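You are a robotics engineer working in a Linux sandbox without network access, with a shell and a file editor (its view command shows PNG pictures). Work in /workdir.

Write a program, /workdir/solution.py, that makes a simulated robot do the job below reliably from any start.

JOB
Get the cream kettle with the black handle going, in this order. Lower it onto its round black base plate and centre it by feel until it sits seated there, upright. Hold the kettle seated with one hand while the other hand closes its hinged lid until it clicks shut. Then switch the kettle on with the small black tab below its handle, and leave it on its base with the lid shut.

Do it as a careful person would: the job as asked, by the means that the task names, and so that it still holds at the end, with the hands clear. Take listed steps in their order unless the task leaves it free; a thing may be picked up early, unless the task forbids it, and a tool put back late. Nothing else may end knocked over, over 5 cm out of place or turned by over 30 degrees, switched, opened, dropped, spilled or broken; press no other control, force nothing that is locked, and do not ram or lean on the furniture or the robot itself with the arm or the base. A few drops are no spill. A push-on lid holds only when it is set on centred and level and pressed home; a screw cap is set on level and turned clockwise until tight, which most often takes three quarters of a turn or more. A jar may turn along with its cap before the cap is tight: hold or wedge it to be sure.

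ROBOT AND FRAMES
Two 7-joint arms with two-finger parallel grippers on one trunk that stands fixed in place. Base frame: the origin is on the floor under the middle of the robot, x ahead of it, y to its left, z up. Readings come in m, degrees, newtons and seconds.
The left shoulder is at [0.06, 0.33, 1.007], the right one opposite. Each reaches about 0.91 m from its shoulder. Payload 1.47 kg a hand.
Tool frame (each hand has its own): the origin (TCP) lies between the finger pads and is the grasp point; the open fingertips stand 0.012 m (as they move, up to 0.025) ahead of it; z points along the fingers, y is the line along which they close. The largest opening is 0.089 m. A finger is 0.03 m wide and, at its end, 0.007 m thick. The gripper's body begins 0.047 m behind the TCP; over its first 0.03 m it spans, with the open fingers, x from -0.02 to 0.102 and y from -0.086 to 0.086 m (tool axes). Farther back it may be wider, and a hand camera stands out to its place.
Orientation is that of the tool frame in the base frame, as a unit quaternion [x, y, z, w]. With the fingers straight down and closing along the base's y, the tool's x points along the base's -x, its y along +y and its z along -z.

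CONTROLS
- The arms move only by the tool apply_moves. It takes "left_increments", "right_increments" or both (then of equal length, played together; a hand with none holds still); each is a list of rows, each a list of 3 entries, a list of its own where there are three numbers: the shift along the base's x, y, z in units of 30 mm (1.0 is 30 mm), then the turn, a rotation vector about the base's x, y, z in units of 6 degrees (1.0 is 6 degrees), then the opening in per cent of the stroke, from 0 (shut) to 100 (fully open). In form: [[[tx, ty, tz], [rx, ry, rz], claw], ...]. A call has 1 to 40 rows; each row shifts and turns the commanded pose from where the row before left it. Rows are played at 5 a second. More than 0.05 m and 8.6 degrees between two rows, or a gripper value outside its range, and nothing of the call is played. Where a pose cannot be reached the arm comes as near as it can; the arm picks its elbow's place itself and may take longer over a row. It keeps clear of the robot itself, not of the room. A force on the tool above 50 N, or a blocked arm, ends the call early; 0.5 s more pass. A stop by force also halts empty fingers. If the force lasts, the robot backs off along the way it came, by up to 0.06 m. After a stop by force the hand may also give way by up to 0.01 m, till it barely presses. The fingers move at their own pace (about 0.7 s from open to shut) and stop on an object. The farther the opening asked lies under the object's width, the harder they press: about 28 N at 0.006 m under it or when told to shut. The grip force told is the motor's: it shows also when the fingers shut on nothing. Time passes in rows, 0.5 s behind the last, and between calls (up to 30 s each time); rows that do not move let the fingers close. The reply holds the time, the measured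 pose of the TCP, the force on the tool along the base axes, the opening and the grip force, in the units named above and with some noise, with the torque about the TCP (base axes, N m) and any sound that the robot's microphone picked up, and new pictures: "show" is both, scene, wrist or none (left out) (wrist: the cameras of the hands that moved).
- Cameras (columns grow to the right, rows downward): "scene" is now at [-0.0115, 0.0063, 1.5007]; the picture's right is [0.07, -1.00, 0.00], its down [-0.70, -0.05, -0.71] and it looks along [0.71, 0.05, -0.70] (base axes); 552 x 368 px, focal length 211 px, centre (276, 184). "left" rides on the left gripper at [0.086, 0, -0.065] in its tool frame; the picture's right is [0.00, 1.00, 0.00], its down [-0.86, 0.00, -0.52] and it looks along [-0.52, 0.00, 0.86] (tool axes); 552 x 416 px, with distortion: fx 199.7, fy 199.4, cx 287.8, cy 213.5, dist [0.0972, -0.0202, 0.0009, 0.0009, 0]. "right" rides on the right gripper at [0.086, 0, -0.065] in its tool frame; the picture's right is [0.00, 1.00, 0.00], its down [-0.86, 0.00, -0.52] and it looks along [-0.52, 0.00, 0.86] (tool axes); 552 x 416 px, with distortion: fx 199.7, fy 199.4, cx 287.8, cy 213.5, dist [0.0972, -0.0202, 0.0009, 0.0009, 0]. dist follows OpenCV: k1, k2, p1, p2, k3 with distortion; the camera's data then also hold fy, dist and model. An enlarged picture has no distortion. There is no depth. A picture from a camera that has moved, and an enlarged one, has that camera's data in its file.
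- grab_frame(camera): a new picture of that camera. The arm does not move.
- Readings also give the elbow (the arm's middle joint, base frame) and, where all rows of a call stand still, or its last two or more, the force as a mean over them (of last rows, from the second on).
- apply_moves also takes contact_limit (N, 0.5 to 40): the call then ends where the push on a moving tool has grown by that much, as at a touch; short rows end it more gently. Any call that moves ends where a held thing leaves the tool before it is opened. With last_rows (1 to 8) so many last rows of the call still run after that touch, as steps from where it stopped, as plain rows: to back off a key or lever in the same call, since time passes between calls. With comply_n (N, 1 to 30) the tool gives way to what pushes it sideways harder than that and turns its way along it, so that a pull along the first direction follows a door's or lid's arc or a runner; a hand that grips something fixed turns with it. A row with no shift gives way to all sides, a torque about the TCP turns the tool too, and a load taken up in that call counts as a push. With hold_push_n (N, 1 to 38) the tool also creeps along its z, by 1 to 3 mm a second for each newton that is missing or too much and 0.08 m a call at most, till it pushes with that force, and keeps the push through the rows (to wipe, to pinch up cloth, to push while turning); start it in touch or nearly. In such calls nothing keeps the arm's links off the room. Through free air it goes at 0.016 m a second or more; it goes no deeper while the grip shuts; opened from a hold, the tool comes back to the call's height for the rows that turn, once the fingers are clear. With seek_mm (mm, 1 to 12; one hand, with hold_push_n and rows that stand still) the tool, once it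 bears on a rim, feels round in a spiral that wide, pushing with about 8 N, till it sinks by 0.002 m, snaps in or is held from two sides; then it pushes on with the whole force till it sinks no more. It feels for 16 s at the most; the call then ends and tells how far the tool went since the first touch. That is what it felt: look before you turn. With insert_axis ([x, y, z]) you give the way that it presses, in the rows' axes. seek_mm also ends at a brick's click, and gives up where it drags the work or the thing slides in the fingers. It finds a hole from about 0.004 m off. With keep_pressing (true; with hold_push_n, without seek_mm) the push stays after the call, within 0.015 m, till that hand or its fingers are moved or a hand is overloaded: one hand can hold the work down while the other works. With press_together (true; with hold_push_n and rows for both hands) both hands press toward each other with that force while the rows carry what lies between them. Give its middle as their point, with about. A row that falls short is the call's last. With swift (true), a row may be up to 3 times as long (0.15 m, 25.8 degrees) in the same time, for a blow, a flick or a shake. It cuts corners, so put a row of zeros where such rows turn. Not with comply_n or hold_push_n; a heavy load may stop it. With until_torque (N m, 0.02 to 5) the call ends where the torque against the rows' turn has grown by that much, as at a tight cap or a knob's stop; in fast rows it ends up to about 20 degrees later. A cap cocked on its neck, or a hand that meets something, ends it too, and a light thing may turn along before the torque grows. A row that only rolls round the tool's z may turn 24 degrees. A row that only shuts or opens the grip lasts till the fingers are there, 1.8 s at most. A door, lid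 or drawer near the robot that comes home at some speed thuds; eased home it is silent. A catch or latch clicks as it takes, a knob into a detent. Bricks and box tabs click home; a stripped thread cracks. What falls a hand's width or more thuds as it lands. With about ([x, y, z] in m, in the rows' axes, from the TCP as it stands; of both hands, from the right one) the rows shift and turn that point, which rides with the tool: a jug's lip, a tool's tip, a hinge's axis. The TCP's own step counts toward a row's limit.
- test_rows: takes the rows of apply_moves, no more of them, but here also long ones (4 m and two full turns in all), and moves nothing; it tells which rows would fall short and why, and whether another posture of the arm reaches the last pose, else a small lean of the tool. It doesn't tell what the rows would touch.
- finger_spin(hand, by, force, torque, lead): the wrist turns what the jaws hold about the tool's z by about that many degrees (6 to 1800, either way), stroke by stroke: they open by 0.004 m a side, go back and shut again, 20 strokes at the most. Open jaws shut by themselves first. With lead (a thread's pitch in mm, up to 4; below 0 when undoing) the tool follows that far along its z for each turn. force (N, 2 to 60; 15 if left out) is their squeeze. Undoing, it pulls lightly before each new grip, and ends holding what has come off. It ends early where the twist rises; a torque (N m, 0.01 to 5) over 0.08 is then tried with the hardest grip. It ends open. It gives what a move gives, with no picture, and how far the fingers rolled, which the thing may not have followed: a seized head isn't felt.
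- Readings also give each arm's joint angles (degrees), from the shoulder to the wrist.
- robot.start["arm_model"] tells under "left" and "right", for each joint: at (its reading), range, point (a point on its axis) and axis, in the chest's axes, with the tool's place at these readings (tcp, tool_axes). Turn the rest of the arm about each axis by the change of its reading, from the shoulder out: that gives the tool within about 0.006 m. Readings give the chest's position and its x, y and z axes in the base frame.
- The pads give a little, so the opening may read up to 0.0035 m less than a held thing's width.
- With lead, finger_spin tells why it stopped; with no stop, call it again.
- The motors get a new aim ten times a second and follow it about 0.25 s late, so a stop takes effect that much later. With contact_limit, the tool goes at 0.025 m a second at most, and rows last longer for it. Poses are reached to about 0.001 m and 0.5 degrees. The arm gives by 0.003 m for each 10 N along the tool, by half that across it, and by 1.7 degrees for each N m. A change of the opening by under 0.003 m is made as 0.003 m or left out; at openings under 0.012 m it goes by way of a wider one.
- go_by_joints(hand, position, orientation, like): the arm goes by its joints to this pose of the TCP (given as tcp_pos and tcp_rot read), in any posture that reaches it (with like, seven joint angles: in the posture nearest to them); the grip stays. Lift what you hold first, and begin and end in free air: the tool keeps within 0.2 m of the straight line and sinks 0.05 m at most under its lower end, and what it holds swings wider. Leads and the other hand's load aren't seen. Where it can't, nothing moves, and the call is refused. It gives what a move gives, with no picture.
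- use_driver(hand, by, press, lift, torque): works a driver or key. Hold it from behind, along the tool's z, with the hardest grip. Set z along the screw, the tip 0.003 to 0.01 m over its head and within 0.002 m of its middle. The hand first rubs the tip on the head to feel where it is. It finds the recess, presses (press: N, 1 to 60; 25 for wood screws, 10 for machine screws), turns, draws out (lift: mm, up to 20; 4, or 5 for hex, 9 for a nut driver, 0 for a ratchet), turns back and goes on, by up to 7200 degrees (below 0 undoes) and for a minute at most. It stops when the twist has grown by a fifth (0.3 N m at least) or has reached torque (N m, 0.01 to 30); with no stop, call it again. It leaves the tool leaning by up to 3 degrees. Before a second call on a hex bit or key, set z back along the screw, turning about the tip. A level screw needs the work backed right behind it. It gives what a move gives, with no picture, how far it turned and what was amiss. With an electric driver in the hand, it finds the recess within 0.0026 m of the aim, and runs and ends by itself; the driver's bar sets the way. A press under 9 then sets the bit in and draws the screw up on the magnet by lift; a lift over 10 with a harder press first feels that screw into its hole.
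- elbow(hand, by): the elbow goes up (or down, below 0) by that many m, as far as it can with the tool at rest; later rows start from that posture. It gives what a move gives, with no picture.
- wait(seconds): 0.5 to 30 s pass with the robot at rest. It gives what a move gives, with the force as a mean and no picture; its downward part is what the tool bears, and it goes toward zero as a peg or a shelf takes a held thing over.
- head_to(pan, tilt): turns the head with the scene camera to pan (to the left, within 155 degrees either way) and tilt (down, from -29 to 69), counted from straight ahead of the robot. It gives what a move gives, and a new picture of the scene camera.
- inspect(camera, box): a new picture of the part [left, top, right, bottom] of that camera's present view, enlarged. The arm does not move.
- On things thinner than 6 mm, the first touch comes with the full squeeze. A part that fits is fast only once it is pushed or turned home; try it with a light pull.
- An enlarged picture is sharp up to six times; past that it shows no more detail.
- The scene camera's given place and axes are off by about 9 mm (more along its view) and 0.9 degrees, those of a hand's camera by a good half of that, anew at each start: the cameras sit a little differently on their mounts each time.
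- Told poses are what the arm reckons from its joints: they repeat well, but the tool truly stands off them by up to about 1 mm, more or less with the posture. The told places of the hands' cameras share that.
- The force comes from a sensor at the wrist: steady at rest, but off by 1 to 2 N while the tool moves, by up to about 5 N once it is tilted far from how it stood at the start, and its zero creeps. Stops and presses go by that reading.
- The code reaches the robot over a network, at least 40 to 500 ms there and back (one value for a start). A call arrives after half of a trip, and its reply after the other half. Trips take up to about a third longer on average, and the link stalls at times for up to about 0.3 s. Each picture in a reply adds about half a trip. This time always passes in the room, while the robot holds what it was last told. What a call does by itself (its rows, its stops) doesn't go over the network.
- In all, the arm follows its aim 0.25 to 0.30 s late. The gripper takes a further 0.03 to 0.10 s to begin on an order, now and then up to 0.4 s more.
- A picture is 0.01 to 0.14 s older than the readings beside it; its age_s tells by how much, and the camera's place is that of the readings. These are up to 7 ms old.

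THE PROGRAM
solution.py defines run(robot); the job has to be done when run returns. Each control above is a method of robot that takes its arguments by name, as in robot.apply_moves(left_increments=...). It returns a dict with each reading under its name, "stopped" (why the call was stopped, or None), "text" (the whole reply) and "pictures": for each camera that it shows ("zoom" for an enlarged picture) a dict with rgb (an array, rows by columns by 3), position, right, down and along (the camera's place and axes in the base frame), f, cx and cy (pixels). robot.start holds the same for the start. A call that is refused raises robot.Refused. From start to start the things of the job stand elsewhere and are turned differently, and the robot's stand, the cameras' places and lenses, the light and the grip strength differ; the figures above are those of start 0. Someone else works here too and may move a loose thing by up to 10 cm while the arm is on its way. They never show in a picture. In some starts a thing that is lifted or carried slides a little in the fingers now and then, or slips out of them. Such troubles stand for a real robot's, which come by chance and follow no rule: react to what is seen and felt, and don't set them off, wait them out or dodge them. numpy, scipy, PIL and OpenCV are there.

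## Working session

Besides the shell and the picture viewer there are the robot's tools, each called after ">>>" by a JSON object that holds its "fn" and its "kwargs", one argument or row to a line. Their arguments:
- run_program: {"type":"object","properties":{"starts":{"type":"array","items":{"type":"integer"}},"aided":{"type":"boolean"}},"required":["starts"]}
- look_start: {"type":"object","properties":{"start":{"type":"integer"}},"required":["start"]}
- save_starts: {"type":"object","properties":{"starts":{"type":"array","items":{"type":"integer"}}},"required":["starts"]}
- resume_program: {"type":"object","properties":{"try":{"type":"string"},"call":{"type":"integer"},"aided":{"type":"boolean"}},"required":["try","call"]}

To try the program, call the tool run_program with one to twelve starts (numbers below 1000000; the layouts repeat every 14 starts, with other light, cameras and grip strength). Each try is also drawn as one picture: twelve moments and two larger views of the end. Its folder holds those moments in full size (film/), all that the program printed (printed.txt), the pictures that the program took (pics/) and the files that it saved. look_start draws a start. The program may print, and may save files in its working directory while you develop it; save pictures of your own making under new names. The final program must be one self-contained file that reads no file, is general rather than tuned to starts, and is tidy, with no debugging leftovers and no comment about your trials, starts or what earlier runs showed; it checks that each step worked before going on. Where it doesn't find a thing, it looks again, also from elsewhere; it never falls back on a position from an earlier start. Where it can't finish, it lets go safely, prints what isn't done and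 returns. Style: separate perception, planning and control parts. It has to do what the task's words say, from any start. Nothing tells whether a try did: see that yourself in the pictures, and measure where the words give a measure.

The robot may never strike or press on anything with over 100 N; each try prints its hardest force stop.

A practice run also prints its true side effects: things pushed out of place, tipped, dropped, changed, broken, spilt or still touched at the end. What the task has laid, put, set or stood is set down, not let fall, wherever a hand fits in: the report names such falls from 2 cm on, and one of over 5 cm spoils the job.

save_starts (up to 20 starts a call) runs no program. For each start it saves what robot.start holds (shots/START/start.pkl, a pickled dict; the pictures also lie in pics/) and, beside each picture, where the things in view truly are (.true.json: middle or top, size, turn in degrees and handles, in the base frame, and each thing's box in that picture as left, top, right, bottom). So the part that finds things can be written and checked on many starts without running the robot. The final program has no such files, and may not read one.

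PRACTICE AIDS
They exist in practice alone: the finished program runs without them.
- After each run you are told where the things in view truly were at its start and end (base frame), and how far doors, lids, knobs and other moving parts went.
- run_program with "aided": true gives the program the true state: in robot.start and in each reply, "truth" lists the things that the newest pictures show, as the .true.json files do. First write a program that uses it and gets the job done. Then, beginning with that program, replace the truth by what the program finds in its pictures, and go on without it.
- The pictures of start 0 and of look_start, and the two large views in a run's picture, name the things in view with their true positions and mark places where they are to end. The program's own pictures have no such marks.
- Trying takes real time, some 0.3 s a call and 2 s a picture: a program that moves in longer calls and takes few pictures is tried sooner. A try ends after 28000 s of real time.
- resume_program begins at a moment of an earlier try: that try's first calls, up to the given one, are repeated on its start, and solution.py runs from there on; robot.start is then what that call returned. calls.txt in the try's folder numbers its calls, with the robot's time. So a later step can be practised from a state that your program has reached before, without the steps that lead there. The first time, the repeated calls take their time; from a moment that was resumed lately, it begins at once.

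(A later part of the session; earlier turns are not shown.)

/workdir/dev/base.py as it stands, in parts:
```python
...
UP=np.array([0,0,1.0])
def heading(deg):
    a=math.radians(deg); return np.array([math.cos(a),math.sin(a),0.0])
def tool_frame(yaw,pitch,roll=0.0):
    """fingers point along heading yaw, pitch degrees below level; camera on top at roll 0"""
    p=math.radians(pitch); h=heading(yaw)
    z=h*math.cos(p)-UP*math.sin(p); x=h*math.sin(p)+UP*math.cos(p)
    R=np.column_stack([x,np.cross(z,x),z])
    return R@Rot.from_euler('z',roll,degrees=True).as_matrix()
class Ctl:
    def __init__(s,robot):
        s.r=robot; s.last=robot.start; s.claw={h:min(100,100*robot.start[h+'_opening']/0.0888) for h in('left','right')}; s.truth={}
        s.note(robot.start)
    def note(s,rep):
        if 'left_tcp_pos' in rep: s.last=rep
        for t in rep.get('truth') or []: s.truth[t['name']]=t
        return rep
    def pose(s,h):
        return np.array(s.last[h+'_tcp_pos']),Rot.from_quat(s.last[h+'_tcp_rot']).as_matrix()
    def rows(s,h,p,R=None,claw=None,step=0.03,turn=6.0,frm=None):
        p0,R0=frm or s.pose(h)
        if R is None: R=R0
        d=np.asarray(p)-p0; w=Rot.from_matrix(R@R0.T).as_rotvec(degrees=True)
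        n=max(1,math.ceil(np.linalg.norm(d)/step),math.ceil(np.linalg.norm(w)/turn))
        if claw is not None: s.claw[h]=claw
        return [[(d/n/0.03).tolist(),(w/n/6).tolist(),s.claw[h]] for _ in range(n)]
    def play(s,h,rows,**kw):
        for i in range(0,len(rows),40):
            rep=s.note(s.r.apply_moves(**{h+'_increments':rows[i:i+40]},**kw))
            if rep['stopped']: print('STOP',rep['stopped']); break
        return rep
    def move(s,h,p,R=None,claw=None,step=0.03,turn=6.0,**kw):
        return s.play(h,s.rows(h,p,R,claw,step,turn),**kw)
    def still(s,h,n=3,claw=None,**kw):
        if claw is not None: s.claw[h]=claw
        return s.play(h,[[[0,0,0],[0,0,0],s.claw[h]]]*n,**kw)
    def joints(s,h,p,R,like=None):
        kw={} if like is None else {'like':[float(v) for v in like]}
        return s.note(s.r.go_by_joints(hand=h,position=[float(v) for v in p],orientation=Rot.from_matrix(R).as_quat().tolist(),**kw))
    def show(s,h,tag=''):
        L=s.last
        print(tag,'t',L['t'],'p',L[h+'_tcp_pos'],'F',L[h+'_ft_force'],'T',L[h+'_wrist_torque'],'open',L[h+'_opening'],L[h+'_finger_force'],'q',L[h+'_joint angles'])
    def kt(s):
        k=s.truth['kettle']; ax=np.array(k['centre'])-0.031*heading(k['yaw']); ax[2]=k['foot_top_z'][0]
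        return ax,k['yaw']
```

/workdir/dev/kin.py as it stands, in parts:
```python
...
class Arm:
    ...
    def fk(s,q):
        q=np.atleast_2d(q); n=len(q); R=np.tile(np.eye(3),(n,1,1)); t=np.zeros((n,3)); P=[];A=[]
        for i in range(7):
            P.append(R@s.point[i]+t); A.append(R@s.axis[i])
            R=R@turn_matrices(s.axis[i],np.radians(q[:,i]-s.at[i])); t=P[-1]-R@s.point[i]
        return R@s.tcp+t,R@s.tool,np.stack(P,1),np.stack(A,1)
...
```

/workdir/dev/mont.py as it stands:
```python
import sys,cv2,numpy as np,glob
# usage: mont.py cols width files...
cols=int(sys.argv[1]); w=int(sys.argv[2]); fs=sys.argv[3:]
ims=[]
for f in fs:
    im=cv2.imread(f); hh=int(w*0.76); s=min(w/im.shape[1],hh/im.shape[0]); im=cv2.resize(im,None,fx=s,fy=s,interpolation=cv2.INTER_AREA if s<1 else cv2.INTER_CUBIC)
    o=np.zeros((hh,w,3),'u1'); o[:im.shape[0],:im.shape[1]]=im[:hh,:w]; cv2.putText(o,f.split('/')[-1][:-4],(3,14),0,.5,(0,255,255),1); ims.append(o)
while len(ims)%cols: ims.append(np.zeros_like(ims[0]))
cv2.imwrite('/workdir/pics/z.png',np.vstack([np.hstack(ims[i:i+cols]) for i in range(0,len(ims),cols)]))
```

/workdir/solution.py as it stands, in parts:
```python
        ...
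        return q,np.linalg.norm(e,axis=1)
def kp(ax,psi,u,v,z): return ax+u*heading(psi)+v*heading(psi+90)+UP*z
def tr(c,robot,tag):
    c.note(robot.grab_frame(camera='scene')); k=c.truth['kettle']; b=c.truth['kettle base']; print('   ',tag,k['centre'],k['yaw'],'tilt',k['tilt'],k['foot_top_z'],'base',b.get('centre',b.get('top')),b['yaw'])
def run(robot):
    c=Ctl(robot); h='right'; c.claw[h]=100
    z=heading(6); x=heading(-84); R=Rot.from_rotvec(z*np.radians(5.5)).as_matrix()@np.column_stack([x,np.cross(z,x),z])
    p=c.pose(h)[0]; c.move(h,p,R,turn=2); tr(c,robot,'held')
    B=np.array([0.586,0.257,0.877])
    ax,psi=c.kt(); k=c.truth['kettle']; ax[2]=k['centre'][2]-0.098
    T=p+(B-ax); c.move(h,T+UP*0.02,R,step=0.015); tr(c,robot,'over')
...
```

```bash
cd /workdir; head -20 runs/007_start4/printed.txt; head -c 600 runs/007_start4/calls.txt | tail -5; grep -n "" runs/007_start4/calls.txt | sed -n '28,50p'
```

```text
    held [0.487, 0.015, 1.007] -82.0 tilt 2 [0.905, 1.109] base [0.586, 0.257, 0.871] 96.0
    over [0.591, 0.227, 0.992] -82.0 tilt 2 [0.889, 1.094] base [0.586, 0.257, 0.871] 96.0
T [0.6089 0.1675 0.9918]
offset [0, 0]
   0.009 [-0.0004  0.0003  0.0093] [0.6, 1.01, -13.56] [-0.99, -0.31, -0.15]
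   0.006 [-0.0002  0.0003  0.0054] [0.57, 0.93, -13.77] [-0.99, -0.26, -0.13]
   0.003 [ 0.0003 -0.0007  0.0031] [0.69, 1.02, -13.44] [-0.99, -0.25, -0.13]
   0 [-0.0004  0.0003  0.0006] [0.63, 1.44, -12.5] [-0.91, -0.26, -0.15]
   -0.003 [ 0.0009 -0.0007  0.0002] [-0.18, 0.72, -8.62] [-0.81, -0.37, -0.15]
   -0.006 [ 0.0012 -0.0016 -0.0003] [-1.03, -1.04, 2.36] [-0.83, -0.27, -0.15]
   -0.009 [ 0.0016 -0.0018 -0.0029] [-0.27, -3.04, 10.32] [-0.98, 0.04, -0.09]
    down [0.587, 0.223, 0.975] -76.0 tilt 1 [0.875, 1.075] base [0.586, 0.257, 0.872] 96.0
    up [0.586, 0.23, 0.975] -80.0 tilt 1 [0.875, 1.075] base [0.586, 0.257, 0.871] 96.0
offset [0, 0.004]
   0.009 [-0.0003  0.0043  0.0091] [0.86, 0.9, -13.82] [-0.97, -0.28, -0.08]
   0.006 [0.0001 0.0044 0.0062] [0.78, 1.26, -13.49] [-1.0, -0.2, -0.18]
   0.003 [0.0002 0.0038 0.0025] [0.9, 1.23, -13.77] [-0.98, -0.3, -0.19]
   0 [ 0.0001  0.0036 -0.0002] [0.68, 1.18, -13.72] [-0.99, -0.25, -0.18]
   -0.003 [ 0.0001  0.0038 -0.0009] [0.42, 1.14, -10.87] [-0.93, -0.26, -0.21]
   -0.006 [ 0.0002  0.0032 -0.0016] [-0.33, 0.51, -0.43] [-0.81, -0.02, -0.18]
27 30.4 s grab_frame
28 30.6 s inspect
29 30.7 s grab_frame
30 31.9 s apply_moves
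31 32.0 s g28:28 30.6 s inspect
29:29 30.7 s grab_frame
30:30 31.9 s apply_moves
31:31 32.0 s grab_frame
32:32 35.9 s apply_moves
33:33 36.0 s grab_frame
34:34 36.9 s apply_moves
35:35 38.5 s apply_moves
36:36 39.9 s apply_moves
37:37 41.3 s apply_moves
38:38 42.8 s apply_moves
39:39 44.2 s apply_moves
40:40 45.8 s apply_moves
41:41 47.5 s apply_moves
42:42 47.5 s grab_frame
43:43 49.0 s apply_moves
44:44 49.1 s grab_frame
45:45 50.5 s apply_moves
46:46 52.2 s apply_moves
47:47 53.6 s apply_moves
48:48 55.0 s apply_moves
49:49 56.4 s apply_moves
50:50 57.8 s apply_moves
```

```bash
cd /workdir/dev && python3 - <<'EOF'
s=open('base.py').read()
s=s.replace("        s.note(robot.start)\n","        s.note(robot.start); s.cmd={h:s.pose(h) for h in('left','right')}\n")
s=s.replace("p0,R0=frm or s.pose(h)","p0,R0=frm or s.cmd[h]")
s=s.replace("            if rep['stopped']: print('STOP',rep['stopped']); break\n","""            if rep['stopped']: print('STOP',rep['stopped']); s.cmd[h]=s.pose(h); break
            p,R=s.cmd[h]
            for r in rows[i:i+40]: p=p+np.array(r[0])*0.03; R=Rot.from_rotvec(np.array(r[1])*6,degrees=True).as_matrix()@R
            s.cmd[h]=(p,R)
""")
s=s.replace("        return s.note(s.r.go_by_joints(","        s.cmd[h]=(np.array(p,float),R)\n        return s.note(s.r.go_by_joints(")
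s+='''
def kp(ax,psi,u,v,z): return ax+u*heading(psi)+v*heading(psi+90)+UP*z
def proj(p,P):
    d=np.array(P)-p['position']; z=d@p['along']
    return p['cx']+p['f']*(d@p['right'])/z, p['cy']+p['f']*(d@p['down'])/z
def zoom(robot,cam,pic,P,h):
    u,v=proj(pic,P); H,W=pic['rgb'].shape[:2]
    return robot.inspect(camera=cam,box=[int(max(0,u-h*1.33)),int(max(0,v-h)),int(min(W,u+h*1.33)),int(min(H,v+h))])['pictures']['zoom']
'''
open('base.py','w').write(s)
EOF
cat > e6.py <<'EOF'
def tr(c,robot,tag):
    c.note(robot.grab_frame(camera='scene')); k=c.truth['kettle']; b=c.truth['kettle base']; print('   ',tag,k['centre'],k['yaw'],'tilt',k['tilt'],'lid',c.truth['kettle lid']['now'],'sw',c.truth['kettle switch']['now'])
def run(robot):
    c=Ctl(robot); h='right'; out={}
    ax,psi=c.kt(); B=np.array([0.586,0.257,0.877])
    rep=c.move('left',[0.42,0.25,1.12],tool_frame(0,70,180)); c.show('left')
    rep=c.move('left',[0.42,0.25,0.98],tool_frame(0,60,180),show='wrist'); pic=rep['pictures']['left']
    out['base']=zoom(robot,'left',pic,B,60); out['foot']=zoom(robot,'left',pic,ax+UP*0.03,70)
    c.move('left',[0.3,0.35,1.3])
    # lid
    R=tool_frame(20,35); tip=0.018
    piv=kp(ax,psi,0.061,0,0.199)
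    def P(a,r=0.105,off=0.018):
        a=np.radians(a); d=-heading(psi)*np.cos(a)+UP*np.sin(a); n=heading(psi)*np.sin(a)+UP*np.cos(a)
        return piv+r*d+off*n-R[:,2]*tip
    c.move(h,[0.3,-0.15,1.35]); c.move(h,P(105)+UP*0.1,R,claw=0); c.move(h,P(105),R); c.show(h,'start')
    for a in (88,82,76,70,60,50,40,30,20):
        c.move(h,P(a),R,step=0.005); c.still(h,3); L=c.last; print(a,L['right_mean force'],L.get('sound'),[l for l in L['text'].split('\n') if 'sound' in l or 'heard' in l]); tr(c,robot,'')
    p=kp(ax,psi,-0.017,0,0.25)-R[:,2]*tip; c.move(h,p,R,step=0.01)
    for k in range(22):
        p=p-UP*0.002; rep=c.play(h,c.rows(h,p,R)+[[[0,0,0],[0,0,0],0]]*2); L=c.last; print(round(p[2],4),L['right_tcp_pos'][2],L['right_mean force'],[k for k in rep if 'left' not in k and 'right' not in k and k not in('stopped','text','t','chest position','chest axes','head pan, tilt','truth','pictures')])
        if 'click' in rep['text']: print(rep['text'][-200:]); break
        if L['right_mean force'][2]>40: break
    c.move(h,p+UP*0.08,R); tr(c,robot,'lid')
    # switch
    R=tool_frame(psi-60+180,50); s=ax+0.115*heading(psi-60)+UP*0.026
    p=s+UP*0.02-R[:,2]*tip
    c.move(h,p+UP*0.25-0.08*heading(psi+120),R); c.move(h,p-0.05*R[:,2],R); c.move(h,p,R,step=0.01,show='wrist')
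    for k in range(18):
        p=p-UP*0.002; rep=c.play(h,c.rows(h,p,R)+[[[0,0,0],[0,0,0],0]]*2); L=c.last; print(round(p[2],4),L['right_tcp_pos'][2],L['right_mean force'],'click' in rep['text'])
        if 'click' in rep['text']: print(rep['text'][-200:])
        if L['right_mean force'][2]>20: break
    c.move(h,p+UP*0.03-R[:,2]*0.04,R,show='wrist'); tr(c,robot,'sw')
    pickle.dump(out,open('o.pkl','wb'))
EOF
cat base.py kin.py e6.py > ../solution.py
```

```text
(no output)
```

>>> {"fn": "run_program", "kwargs": {
  "starts": [4],
  "aided": true
}}

```text
start 4: the program ran to its end; ended at 83 s after 69 calls; force stops 0; side effects: none; picture: runs/008_start4/film.png
truly, at the start (base frame, m): kettle middle [0.492, 0.017, 0.958], turned -84.0 degrees; kettle base top [0.586, 0.257, 0.877], turned 96.0 degrees; kettle lid middle [0.494, -0.005, 1.116], turned to 82.0 degrees (shut 0.0, open 82.0); kettle switch middle [0.398, -0.018, 0.882], turned to 0.0 degrees (shut 0.0, open 14.0); microwave power dial middle [0.51, 0.427, 1.054], turned to 180.0 degrees (shut 0.0, open 180.0); microwave timer dial middle [0.51, 0.427, 0.957], turned to 0.0 degrees (shut 0.0, open 300.0)
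truly, at the end (base frame, m): kettle middle [0.492, 0.016, 0.958], turned -84.0 degrees; kettle base top [0.586, 0.257, 0.877], turned 96.0 degrees; kettle lid middle [0.49, 0.044, 1.059], turned to -0.0 degrees (shut 0.0, open 82.0); kettle switch middle [0.398, -0.018, 0.882], turned to 0.0 degrees (shut 0.0, open 14.0); tea towel middle [0.478, -0.271, 0.863], its own corners [[0.402, -0.381, 0.861], [0.409, -0.382, 0.863], [0.408, -0.374, 0.864], [0.405, -0.372, 0.866]], 27% lying open; microwave power dial middle [0.51, 0.427, 1.054], turned to 180.0 degrees (shut 0.0, open 180.0); coffee jug middle [0.691, -0.22, 0.966], turned 180.0 degrees; kettle base middle [0.586, 0.257, 0.871], turned 96.0 degrees; microwave timer dial middle [0.51, 0.427, 0.957], turned to 0.0 degrees (shut 0.0, open 300.0)
truly, parts that move: kettle lid turns from 0 (shut) to 82 (open) degrees: 82 at the start, -0 to 82 on the way, -0 at the end; kettle switch turns from 0 (shut) to 14 (open) degrees: 0 at the start, 0 to 14 on the way, 0 at the end; microwave power dial turns from 0 (shut) to 180 (open) degrees: 180 at the start, 180 to 180 on the way, 180 at the end; microwave timer dial turns from 0 (shut) to 300 (open) degrees: 0 at the start, 0 to 0 on the way, 0 at the end; microwave door turns from 0 (shut) to 100 (open) degrees: 0 at the start, 0 to 0 on the way, 0 at the end; coffee machine lid turns from 0 (shut) to 100 (open) degrees: -0 at the start, -0 to -0 on the way, -0 at the end; coffee machine switch turns from -7 (shut) to 7 (open) degrees: -7 at the start, -7 to -7 on the way, -7 at the end
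 -2.1]
88 [0.04, 0.62, 0.22] None []
     [0.492, 0.017, 0.958] -84.0 tilt 0 lid 82.0 sw 0.0
82 [0.96, 0.39, 0.11] None []
     [0.492, 0.017, 0.958] -84.0 tilt 0 lid 82.0 sw 0.0
76 [0.7, 0.37, 0.35] None []
     [0.492, 0.017, 0.958] -84.0 tilt 0 lid 79.8 sw 0.0
70 [0.36, 0.5, -0.22] None []
     [0.492, 0.017, 0.958] -84.0 tilt 0 lid 2.9 sw 0.0
60 [0.78, 0.61, -0.02] None []
     [0.492, 0.017, 0.958] -84.0 tilt 0 lid 2.9 sw 0.0
50 [0.64, 0.61, 0.06] None []
     [0.492, 0.017, 0.958] -84.0 tilt 0 lid 2.9 sw 0.0
40 [0.25, 0.26, 0.2] None []
     [0.492, 0.017, 0.958] -84.0 tilt 0 lid 2.9 sw 0.0
30 [0.77, 0.37, 0.15] None []
     [0.492, 0.017, 0.958] -84.0 tilt 0 lid 2.9 sw 0.0
20 [0.71, 0.3, 0.09] None []
     [0.492, 0.017, 0.958] -84.0 tilt 0 lid 2.9 sw 0.0
1.1183 1.1185 [0.22, 0.45, -0.07] []
1.1163 1.1163 [0.35, 0.46, 0.03] []
1.1143 1.1154 [0.62, 0.83, 1.94] []
1.1123 1.115 [0.38, 0.22, 4.29] []
1.1103 1.1149 [0.32, 1.13, 5.63] []
1.1083 1.1144 [-0.24, 0.57, 8.21] []
1.1063 1.1141 [-0.64, 0.0, 10.29] []
1.1043 1.1117 [0.79, 0.99, 9.67] ['heard']
ow a turn about the tool's z of: [190.0, -240.0]
chest position: [-0.0002, 0.0, 1.0069]
chest axes: [[1.0, 0.0, 0.0002], [0.0, 1.0, 0.0], [-0.0002, 0.0, 1.0]]
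head pan, tilt: [12.1, 41.5]
heard: click
    lid [0.492, 0.017, 0.958] -84.0 tilt 0 lid -0.0 sw 0.0
0.9178 0.9171 [0.42, -0.01, -0.1] False
0.9158 0.9153 [0.18, 0.3, 0.25] False
0.9138 0.9129 [0.75, -0.17, 0.32] False
0.9118 0.912 [0.11, -0.51, 2.35] False
0.9098 0.9112 [-0.96, -1.21, 4.5] False
0.9078 0.9084 [0.35, 0.1, 2.12] False
0.9058 0.9051 [0.53, 0.05, 0.05] True
t the tool's z of: [330.0, -260.0]
chest position: [-0.0001, 0.0, 1.0069]
chest axes: [[1.0, 0.0, 0.0], [0.0, 1.0, 0.0], [0.0, 0.0, 1.0]]
head pan, tilt: [12.1, 41.5]
heard: click, click, click, click
0.9038 0.9035 [0.1, 0.1, 0.09] True
t the tool's z of: [330.0, -360.0]
chest position: [-0.0001, 0.0, 1.0069]
chest axes: [[1.0, 0.0, 0.0], [0.0, 1.0, 0.0], [0.0, 0.0, 1.0]]
head pan, tilt: [12.1, 41.5]
heard: click, click, click, click
0.9018 0.9014 [0.47, 0.3, 0.03] False
0.8998 0.9001 [0.19, 0.15, 1.62] False
0.8978 0.9 [-1.0, -1.21, 6.25] False
0.8958 0.8999 [-1.81, -2.0, 8.47] False
0.8938 0.8999 [-2.94, -3.28, 12.21] False
0.8918 0.8998 [-4.08, -4.68, 16.07] False
0.8898 0.8988 [-5.2, -5.84, 19.03] False
0.8878 0.896 [-5.26, -5.85, 16.64] False
0.8858 0.894 [-6.46, -6.46, 18.12] False
0.8838 0.894 [-7.46, -7.39, 20.8] False
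    sw [0.492, 0.016, 0.958] -84.0 tilt 0 lid -0.0 sw 0.0
```

```bash
cd /workdir; P=runs/008_start4/pics; python3 dev/mont.py 2 600 $(ls $P/*zoom.png) $(ls $P/*right.png | tail -2)
```

```text
(no output)
```

View /workdir/pics/z.png

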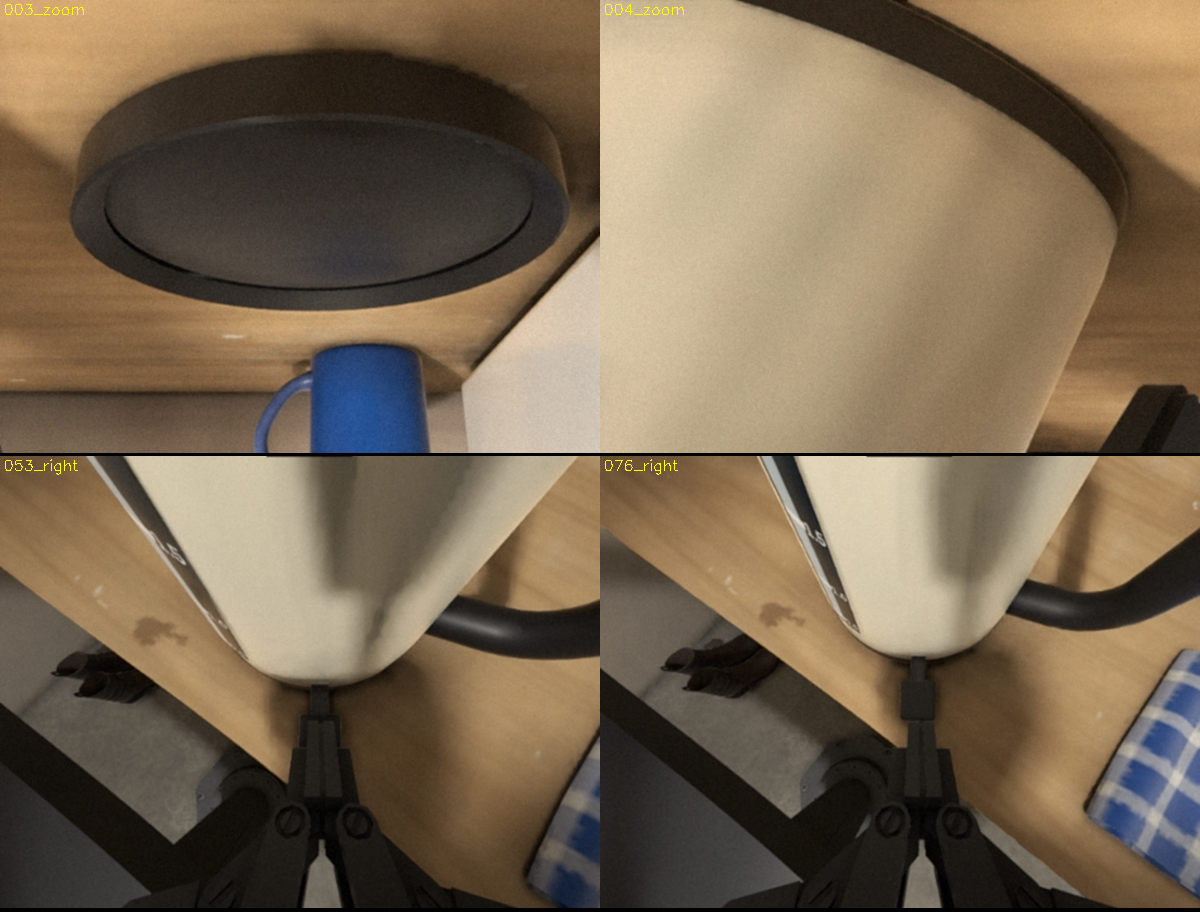

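```bash
cd /workdir/dev && cat > e7.py <<'EOF'
def run(robot):
    c=Ctl(robot); out=[]; arms={h:Arm(robot.start,h) for h in('left','right')}
    def go(h,q):
        p,R,_,_=arms[h].fk(np.array(q,float))
        try: c.joints(h,p[0],R[0],like=q)
        except robot.Refused as e: print('refused',e)
        print(h,q,c.last[h+'_joint angles'],c.last['t'],p[0])
    def keep(rep,cam):
        out.append((cam,rep['pictures'][cam],{h:c.last[h+'_joint angles'] for h in arms}))
    go('right',[0,-35,0,75,0,110,-160]); go('left',[0,-35,0,75,0,110,-160])
    for pan,tilt in ((70,25),(-10,15),(-70,25)):
        keep(c.note(robot.head_to(pan=pan,tilt=tilt)),'scene')
    robot.head_to(pan=-20,tilt=45)
    go('right',[0,-35,0,75,0,110,-60]); go('right',[0,-20,0,80,70,110,-60]); go('right',[0,-20,0,80,100,110,-150])
    keep(robot.grab_frame(camera='right'),'right')
    go('left',[0,0,0,75,0,60,0]); keep(robot.grab_frame(camera='right'),'right')
    go('left',[0,0,0,75,-90,60,0]); keep(robot.grab_frame(camera='right'),'right')
    pickle.dump((out,robot.start),open('o.pkl','wb'))
EOF
cat base.py kin.py e7.py > ../solution.py
```

```text
(no output)
```

>>> {"fn": "run_program", "kwargs": {
  "starts": [1],
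  "aided": true
}}

```text
start 1: the program ran to its end; ended at 27 s after 14 calls; force stops 0; side effects: none; picture: runs/009_start1/film.png
truly, at the start (base frame, m): kettle middle [0.56, -0.17, 0.958], turned -43.0 degrees; kettle base top [0.622, -0.511, 0.877], turned 54.0 degrees; kettle lid middle [0.577, -0.185, 1.116], turned to 82.0 degrees (shut 0.0, open 82.0); kettle switch middle [0.512, -0.257, 0.882], turned to 0.0 degrees (shut 0.0, open 14.0)
truly, at the end (base frame, m): kettle middle [0.56, -0.17, 0.958], turned -43.0 degrees; kettle base top [0.622, -0.511, 0.877], turned 54.0 degrees; kettle lid middle [0.577, -0.185, 1.116], turned to 82.0 degrees (shut 0.0, open 82.0); kettle switch middle [0.512, -0.257, 0.882], turned to 0.0 degrees (shut 0.0, open 14.0)
truly, parts that move: kettle lid turns from 0 (shut) to 82 (open) degrees: 82 at the start, 82 to 82 on the way, 82 at the end; kettle switch turns from 0 (shut) to 14 (open) degrees: 0 at the start, 0 to 0 on the way, 0 at the end; thermostat dial turns from 0 (shut) to 180 (open) degrees: 0 at the start, 0 to 0 on the way, 0 at the end
right [0, -35, 0, 75, 0, 110, -160] [2.5, -34.9, -0.5, 74.9, -1.3, 110.1, -158.9] 2.0 [ 0.285  -0.3299  1.4137]
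left [0, -35, 0, 75, 0, 110, -160] [1.9, -34.9, -0.3, 75.1, -0.9, 109.9, -159.0] 4.5 [0.2849 0.3301 1.4137]
right [0, -35, 0, 75, 0, 110, -60] [0.4, -35.4, -0.1, 75.5, -0.2, 109.6, -59.8] 15.1 [ 0.285  -0.33    1.4137]
right [0, -20, 0, 80, 70, 110, -60] [1.9, -20.0, -1.1, 79.9, 69.2, 109.4, -59.5] 17.3 [ 0.2999 -0.0876  1.4558]
right [0, -20, 0, 80, 100, 110, -150] [4.4, -20.0, -2.4, 79.9, 98.1, 108.6, -150.2] 19.8 [ 0.2334 -0.0759  1.571 ]
left [0, 0, 0, 75, 0, 60, 0] [-3.2, 0.0, 3.2, 74.9, -0.2, 60.2, 0.0] 24.6 [0.6515 0.33   1.3428]
left [0, 0, 0, 75, -90, 60, 0] [-3.1, -0.1, 2.9, 75.0, -89.8, 59.7, -0.3] 27.3 [0.606  0.5057 1.5125]
```

```bash
cd /workdir/dev && cat > v2.py <<'EOF'
import cv2
exec(open('base.py').read()); exec(open('kin.py').read())
out,st=pickle.load(open('../runs/009_start1/o.pkl','rb'))
arms={h:Arm(st,h) for h in('left','right')}
ims=[]
for cam,p,qs in out:
    im=p['rgb'][:,:,::-1].copy()
    for h,a in arms.items():
        x,X,P,A=a.fk(np.array(qs[h]))
        pts=[P[0,0]-UP*0.267,P[0,0],P[0,2],P[0,3],P[0,4],P[0,6],x[0]]
        for u,v in zip(pts,pts[1:]):
            for t in np.linspace(0,1,12):
                Q=u+(v-u)*t
                if (Q-p['position'])@p['along']>0.08:
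                    rv=np.column_stack([p['right'],p['down'],p['along']]).T@(Q-p['position'])
                    if np.abs(rv[:2]/rv[2]).max()>1.5: continue
                    uv=cv2.projectPoints(rv[None],np.zeros(3),np.zeros(3),np.array([[p['f'],0,p['cx']],[0,p.get('fy',p['f']),p['cy']],[0,0,1]]),p.get('dist',np.zeros(5)))[0].ravel()
                    cv2.circle(im,(int(uv[0]),int(uv[1])),1,(0,0,255),-1)
                    if t in(0,): cv2.circle(im,(int(uv[0]),int(uv[1])),int(p['f']*0.05/rv[2]),(0,255,0),1)
    ims.append(cv2.copyMakeBorder(im,0,416-im.shape[0],0,0,0))
cv2.imwrite('../pics/z.png',np.vstack([np.hstack(ims[:3]),np.hstack(ims[3:6])]))
EOF
python3 v2.py
```

```text
(no output)
```

View /workdir/pics/z.png

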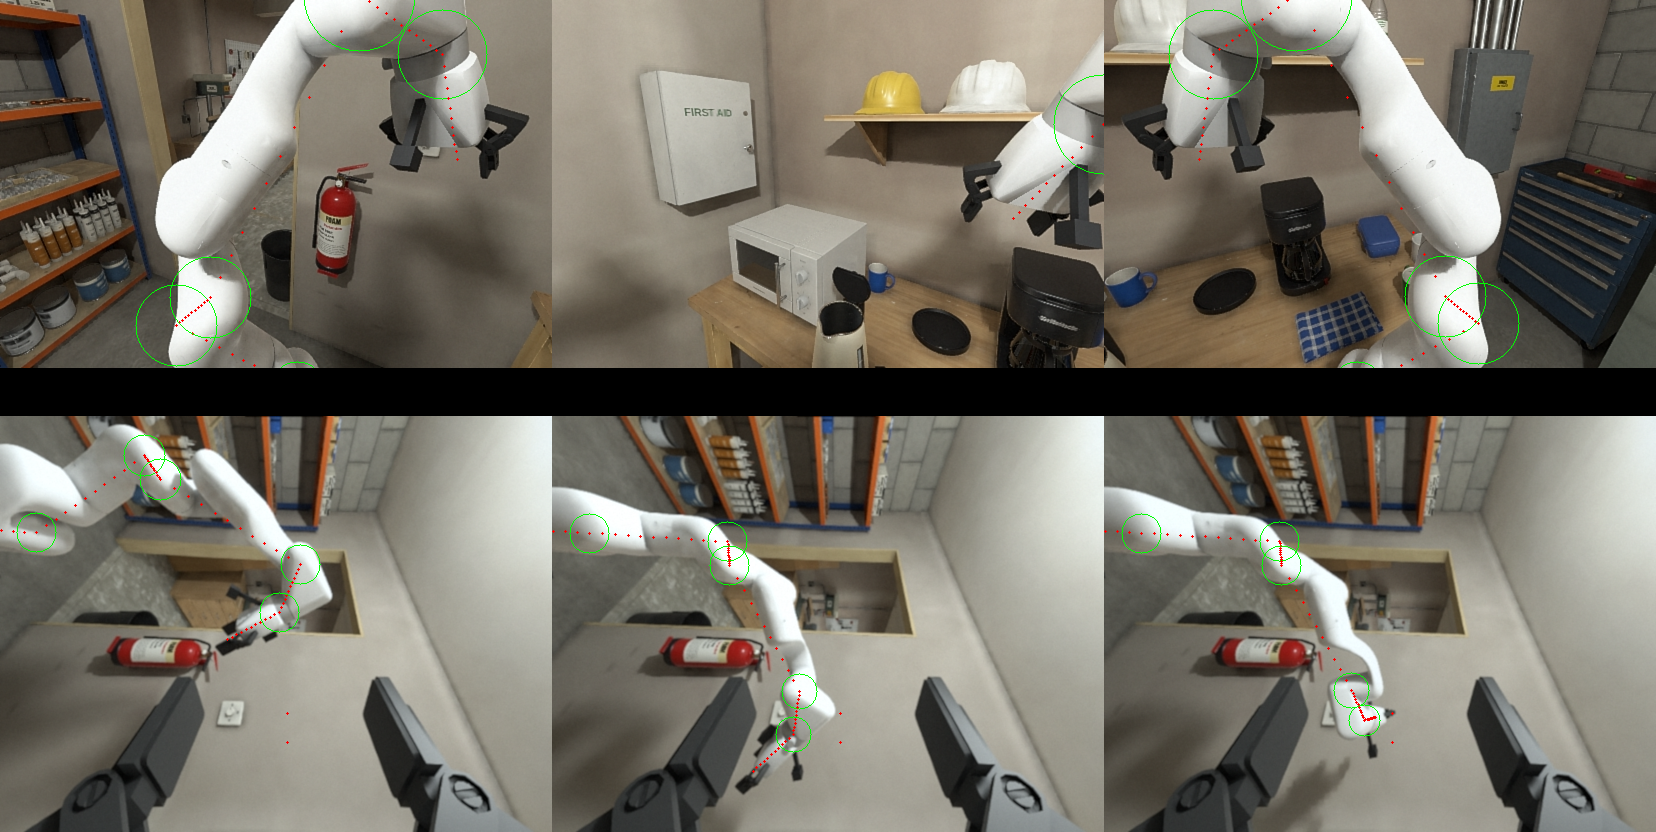

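```bash
cd /workdir/dev && cat > p0_head.py <<'EOF'
"""Seat a kettle on its base, shut its lid and switch it on, with a two-armed robot.

The kettle is too heavy to be held level by a pinch on its handle, so it is carried with both
fingers spread inside the handle's loop. Units are metres, degrees and newtons, in the base frame.
"""
import math
from dataclasses import dataclass, field, replace

import cv2
import numpy as np
from scipy import ndimage
from scipy.optimize import least_squares
from scipy.spatial.transform import Rotation

HANDS = ("left", "right")
OTHER = {"left": "right", "right": "left"}
OUTWARD = {"left": 1.0, "right": -1.0}
UP = np.array([0.0, 0.0, 1.0])


class Trouble(Exception):
    """A step did not work out."""


def heading(angle):
    """The level unit vector at that angle from the base's x."""
    return np.array([math.cos(math.radians(angle)), math.sin(math.radians(angle)), 0.0])


def bearing(vector):
    return math.degrees(math.atan2(vector[1], vector[0]))


def wrap(angle):
    return (angle + 180.0) % 360.0 - 180.0


def turn(vector):
    """The rotation matrix of a rotation vector in degrees."""
    return Rotation.from_rotvec(vector, degrees=True).as_matrix()


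def turn_between(start, end):
    return Rotation.from_matrix(end @ start.T).as_rotvec(degrees=True)


def tool_frame(yaw, pitch, roll=0.0):
    """Fingers toward yaw and pitch degrees below level; the camera is on top at no roll."""
    ahead, tilt = heading(yaw), math.radians(pitch)
    z = ahead * math.cos(tilt) - UP * math.sin(tilt)
    x = ahead * math.sin(tilt) + UP * math.cos(tilt)
    return np.column_stack([x, np.cross(z, x), z]) @ turn(UP * roll)
EOF
cat > p3_arm.py <<'EOF'


# ======================================================================================
# Planning: the arms
# ======================================================================================

# Spheres (link, forward, outward, up, radius) round the upright arm, from its shoulder.
ARM_SPHERES = np.array([
    (0, 0.0, 0.0, -0.13, 0.06), (1, 0.0, 0.0, -0.02, 0.095),
    (2, 0.0, 0.0, 0.09, 0.08), (2, 0.0, 0.0, 0.17, 0.055),
    (3, 0.02, 0.0, 0.24, 0.07), (3, 0.052, 0.0, 0.293, 0.085),
    (4, 0.0, 0.0, 0.35, 0.075), (4, -0.025, 0.0, 0.42, 0.06), (4, -0.025, 0.0, 0.47, 0.05),
    (5, -0.025, 0.0, 0.52, 0.048), (5, -0.025, 0.035, 0.57, 0.048), (5, -0.025, 0.05, 0.635, 0.046),
    (6, -0.025, -0.005, 0.635, 0.052), (6, -0.065, 0.0, 0.635, 0.05), (6, -0.101, 0.0, 0.63, 0.052),
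    (6, -0.101, 0.0, 0.68, 0.046)])
# Spheres (x, y, z, radius) round the gripper's body and camera, in the tool frame.
GRIPPER_SPHERES = np.array([
    (0.0, 0.0, -0.175, 0.052), (0.0, 0.018, -0.13, 0.041), (0.0, -0.018, -0.13, 0.041),
    (0.004, 0.024, -0.097, 0.035), (0.004, -0.024, -0.097, 0.035), (0.003, 0.0, -0.07, 0.026),
    (0.003, 0.032, -0.07, 0.026), (0.003, -0.032, -0.07, 0.026), (-0.038, 0.0, -0.102, 0.025),
    (0.06, 0.0, -0.108, 0.018), (0.092, 0.0, -0.08, 0.027)])
FULL_OPENING = 0.089
FINGER_SPHERES = 6


def hand_spheres(opening):
    """The spheres round a hand at that opening; the last FINGER_SPHERES are the fingers."""
    half, back = opening / 2, 0.013 * (opening / FULL_OPENING) ** 2
    knuckles = [(0.0, side * (0.04 + 0.7 * half), -0.046 - 0.45 * half, 0.015) for side in (1, -1)]
    fingers = [(0.0, side * (half + aside), ahead - back, radius) for side in (1, -1)
               for aside, ahead, radius in ((0.016, -0.032, 0.017), (0.003, -0.012, 0.014),
                                            (0.0, 0.011, 0.014))]
    return np.vstack([GRIPPER_SPHERES, knuckles, fingers])


class Arm:
    """The kinematics of one arm, for many postures at a time."""

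    def __init__(self, start, hand):
        model = start["arm_model"][hand]
        chest, origin = np.array(start["chest axes"]).T, np.array(start["chest position"])
        self.hand = hand
        self.low, self.high = np.array(model["range"]).T
        self.points = np.array(model["point"]) @ chest.T + origin
        self.axes = np.array(model["axis"]) @ chest.T
        self.axes /= np.linalg.norm(self.axes, axis=1, keepdims=True)
        self.tcp = chest @ np.array(model["tcp"]) + origin
        self.tool = Rotation.from_matrix(chest @ np.array(model["tool_axes"]).T).as_matrix()
        tcp, tool, points, axes, _ = self.forward(-np.array(model["at"]))
        self.tcp, self.tool, self.points, self.axes = tcp[0], tool[0], points[0], axes[0]
        self.shoulder = self.points[1]
        self.centres = self.shoulder + ARM_SPHERES[:, 1:4] * [1.0, OUTWARD[hand], 1.0]

    def forward(self, postures):
        """The tool's place and axes, each joint's point and axis, and each link's motion."""
        angles = np.radians(np.atleast_2d(postures))[:, :, None, None]
        frame, shift = np.tile(np.eye(3), (len(angles), 1, 1)), np.zeros((len(angles), 3))
        points, axes, links = [], [], [(frame, shift)]
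        for joint, (point, axis) in enumerate(zip(self.points, self.axes)):
            points.append(frame @ point + shift)
            axes.append(frame @ axis)
            cross = np.cross(np.eye(3), axis)
            angle = angles[:, joint]
            frame = frame @ (np.eye(3) + np.sin(angle) * cross + (1 - np.cos(angle)) * (cross @ cross))
            shift = points[-1] - frame @ point
            links.append((frame, shift))
        return frame @ self.tcp + shift, frame @ self.tool, np.stack(points, 1), np.stack(axes, 1), links

    def pose(self, posture):
        place, frame = self.forward(posture)[:2]
        return place[0], frame[0]

    def solve(self, postures, place, frame, steps):
        """Moves the postures to the pose by the least joint motion, as the robot itself does.

        Returns them and how far each still is from the pose."""
        postures = np.array(np.atleast_2d(postures), float)
        for step in range(steps + 1):
            tcp, tool, points, axes, _ = self.forward(postures)
            twist = Rotation.from_matrix(frame @ tool.transpose(0, 2, 1)).as_rotvec()
            error = np.concatenate([place - tcp, 0.3 * twist], 1)
            miss = np.linalg.norm(error, axis=1)
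            if step == steps or miss.max() < 2e-4:
                return postures, miss
            columns = np.concatenate([np.cross(axes, tcp[:, None] - points), 0.3 * axes], 2)
            gram = columns.transpose(0, 2, 1) @ columns + 2e-4 * np.eye(6)
            change = (columns @ np.linalg.solve(gram, error[..., None]))[..., 0]
            change *= 0.4 / np.maximum(0.4, np.abs(change).max(1, keepdims=True))
            postures = np.clip(postures + np.degrees(change), self.low, self.high)

    def postures_for(self, place, frame, count=60):
        """Different elbow-up postures that put the tool at that pose."""
        wrist = place - 0.247 * frame[:, 2]
        if np.linalg.norm(wrist - self.shoulder) > 0.71:
            return np.empty((0, 7))
        facing = -OUTWARD[self.hand] * bearing(wrist - self.shoulder)
        spread = np.random.default_rng(0).uniform(-1, 1, (count, 7)) * [50, 40, 70, 50, 170, 50, 170]
        postures, miss = self.solve(spread + [facing, 10, 0, 80, 0, 50, 0], place, frame, 30)
        postures = postures[(miss < 5e-4) & (np.abs(postures[:, [0, 2]]).max(1) < 125)]
        return postures[np.unique(np.round(postures / 15), axis=0, return_index=True)[1]]

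    def leeway(self, postures):
        """How far each posture is from a joint's end stop or a stretched elbow."""
        return np.minimum(np.minimum(postures - self.low, self.high - postures).min(1),
                          postures[:, 3] - 23.0)

    def spheres(self, postures, opening):
        """Centres (posture, sphere, 3) and radii of the spheres round the arm and its hand."""
        tcp, tool, _, _, links = self.forward(postures)
        hand = hand_spheres(opening)
        arm = [links[int(link)][0] @ centre + links[int(link)][1]
               for link, centre in zip(ARM_SPHERES[:, 0], self.centres)]
        held = tcp[:, None] + hand[:, :3] @ tool.transpose(0, 2, 1)
        return np.concatenate([np.stack(arm, 1), held], 1), np.r_[ARM_SPHERES[:, 4], hand[:, 3]]
EOF
cat > v2.py <<'EOF'
exec(open('p0_head.py').read()); exec(open('p3_arm.py').read()); import pickle,json
out,st=pickle.load(open('../runs/009_start1/o.pkl','rb'))
arms={h:Arm(st,h) for h in HANDS}
o=pickle.load(open('../runs/004_start4/o.pkl','rb'))
z=json.load(open('../runs/006_start4/pics/021_zoom.json')); z={k:np.array(v) if isinstance(v,list) else v for k,v in z.items()}; z['rgb']=cv2.imread('../runs/006_start4/pics/021_zoom.png')[:,:,::-1]
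items=[(out[0][1],out[0][2],.089,None),(out[4][1],{'left':out[4][2]['left']},.089,(0,60,420,380)),(out[5][1],{'left':out[5][2]['left']},.089,(0,60,420,380)),
 (o['g_open'],{'right':[43.3,-22.7,-0.4,126.5,98.6,58.0,-151.3]},.089,None),(o['g_side'],{'right':[44.7,-22.6,-1.6,126.2,98.1,57.8,-60.9]},.025,None),(z,{'right':[-43.4,-52.7,82.1,138.1,-131.5,22.5,-80.7]},.089,None)]
ims=[]
for p,qs,op,crop in items:
    im=p['rgb'][:,:,::-1].copy()
    for h,q in qs.items():
        C,r=arms[h].spheres(np.array(q),op)
        for Q,rr in zip(C[0],r):
            rv=np.array([p['right'],p['down'],p['along']])@(Q-p['position'])
            if rv[2]<0.08 or np.abs(rv[:2]/rv[2]).max()>1.5: continue
            uv=cv2.projectPoints(rv[None],np.zeros(3),np.zeros(3),np.array([[p['f'],0,p['cx']],[0,p.get('fy',p['f']),p['cy']],[0,0,1]],float),p.get('dist',np.zeros(5)))[0].ravel()
            cv2.circle(im,(int(uv[0]),int(uv[1])),int(p['f']*rr/rv[2]),(0,200,0),1,cv2.LINE_AA)
    if crop: im=im[crop[1]:crop[3],crop[0]:crop[2]]
    ims.append(cv2.resize(im,(500,360)))
cv2.imwrite('../pics/z.png',np.vstack([np.hstack(ims[:3]),np.hstack(ims[3:6])]))
EOF
python3 v2.py
```

```text
(no output)
```

View /workdir/pics/z.png

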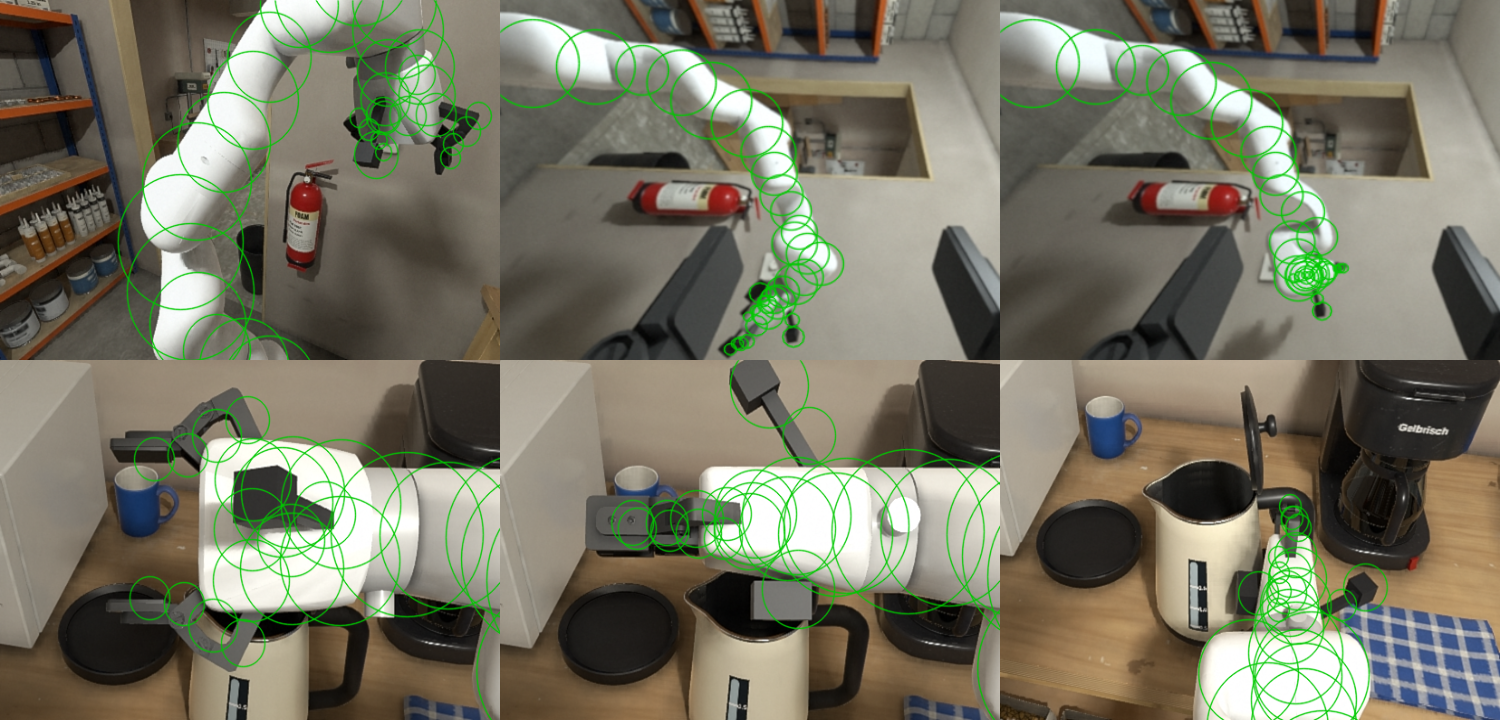

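```bash
cd /workdir/dev && sed -i 's/(6, -0.025, -0.005, 0.635, 0.052), (6, -0.065, 0.0, 0.635, 0.05), (6, -0.101, 0.0, 0.63, 0.052),/(6, -0.025, -0.005, 0.635, 0.055), (6, -0.065, 0.0, 0.635, 0.055), (6, -0.101, 0.0, 0.63, 0.055),/' p3_arm.py && cat > e8.py <<'EOF'
import pickle
def proj(p,P):
    d=np.array(P)-p['position']; z=d@p['along']; x=d@p['right']/z; y=d@p['down']/z
    k=p.get('dist',np.zeros(5)); r2=x*x+y*y; s=1+k[0]*r2+k[1]*r2*r2
    return p['cx']+p['f']*x*s, p['cy']+p['f']*y*s, z
def run(robot):
    st=robot.start; arms={h:Arm(st,h) for h in HANDS}; data=[]; truth={}
    def keep(rep,cam,kind,key=None):
        for t in rep.get('truth') or []: truth[t['name']]=t
        p=rep['pictures'][key or cam]
        data.append(dict(cam=cam,kind=kind,pic=p,read={k:v for k,v in rep.items() if k not in('pictures','text','arm_model')}))
        return p
    def go(h,q):
        p,R=arms[h].pose(np.array(q,float))
        return robot.go_by_joints(hand=h,position=p.tolist(),orientation=Rotation.from_matrix(R).as_quat().tolist(),like=[float(v) for v in q])
    def zooms(cam,p,kind):
        b=truth.get('kettle base'); 
        for name,P,rad in (('kettle',np.array(truth['kettle']['centre'])+UP*0.04,0.19),('base',b and np.array(b.get('top',b.get('centre'))),0.13)):
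            if P is None: continue
            u,v,z=proj(p,P); h=p['f']*rad/z; H,W=p['rgb'].shape[:2]
            if not(20<u<W-20 and 20<v<H-20): continue
            keep(robot.inspect(camera=cam,box=[int(max(0,u-h)),int(max(0,v-h)),int(min(W,u+h)),int(min(H,v+h))]),cam,kind+'_'+name,'zoom')
    for cam in ('scene','left','right'): keep(st,cam,'start')
    PARK=[0,-35,0,75,0,110,-135]
    for h in HANDS: go(h,PARK)
    k=np.array(truth['kettle']['centre'])
    p=keep(robot.head_to(pan=bearing(k),tilt=45),'scene','S'); zooms('scene',p,'S')
    b=truth['kettle base']; mid=(k+np.array(b.get('top',b.get('centre'))))/2
    for h in HANDS:
        a=arms[h]; s=OUTWARD[h]; f=bearing(mid-a.shoulder)
        for name,da,r,z,pitch,j7 in (('C',-10,0.33,1.29,75,-165),('B',0,0.56,1.30,55,0),('A',35,0.40,1.33,90,125)):
            az=f+s*da; P=a.shoulder+r*heading(az); P[2]=z
            q,m=a.solve(np.array([-s*az,-10,0,70,0,70,0.]),P,tool_frame(az,pitch),30); q=q[0]; q[6]=j7
            rep=go(h,q); print(h,name,q.round(),m)
            p=keep(robot.grab_frame(camera=h),h,name); data[-1]['read']={k:v for k,v in rep.items() if k not in('pictures','text')}; zooms(h,p,name)
        go(h,PARK)
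    pickle.dump(dict(data=data,truth=truth,start={k:v for k,v in st.items() if k!='pictures'}),open('o.pkl','wb'))
EOF
cat p0_head.py p3_arm.py e8.py > ../solution.py
```

```text
(no output)
```

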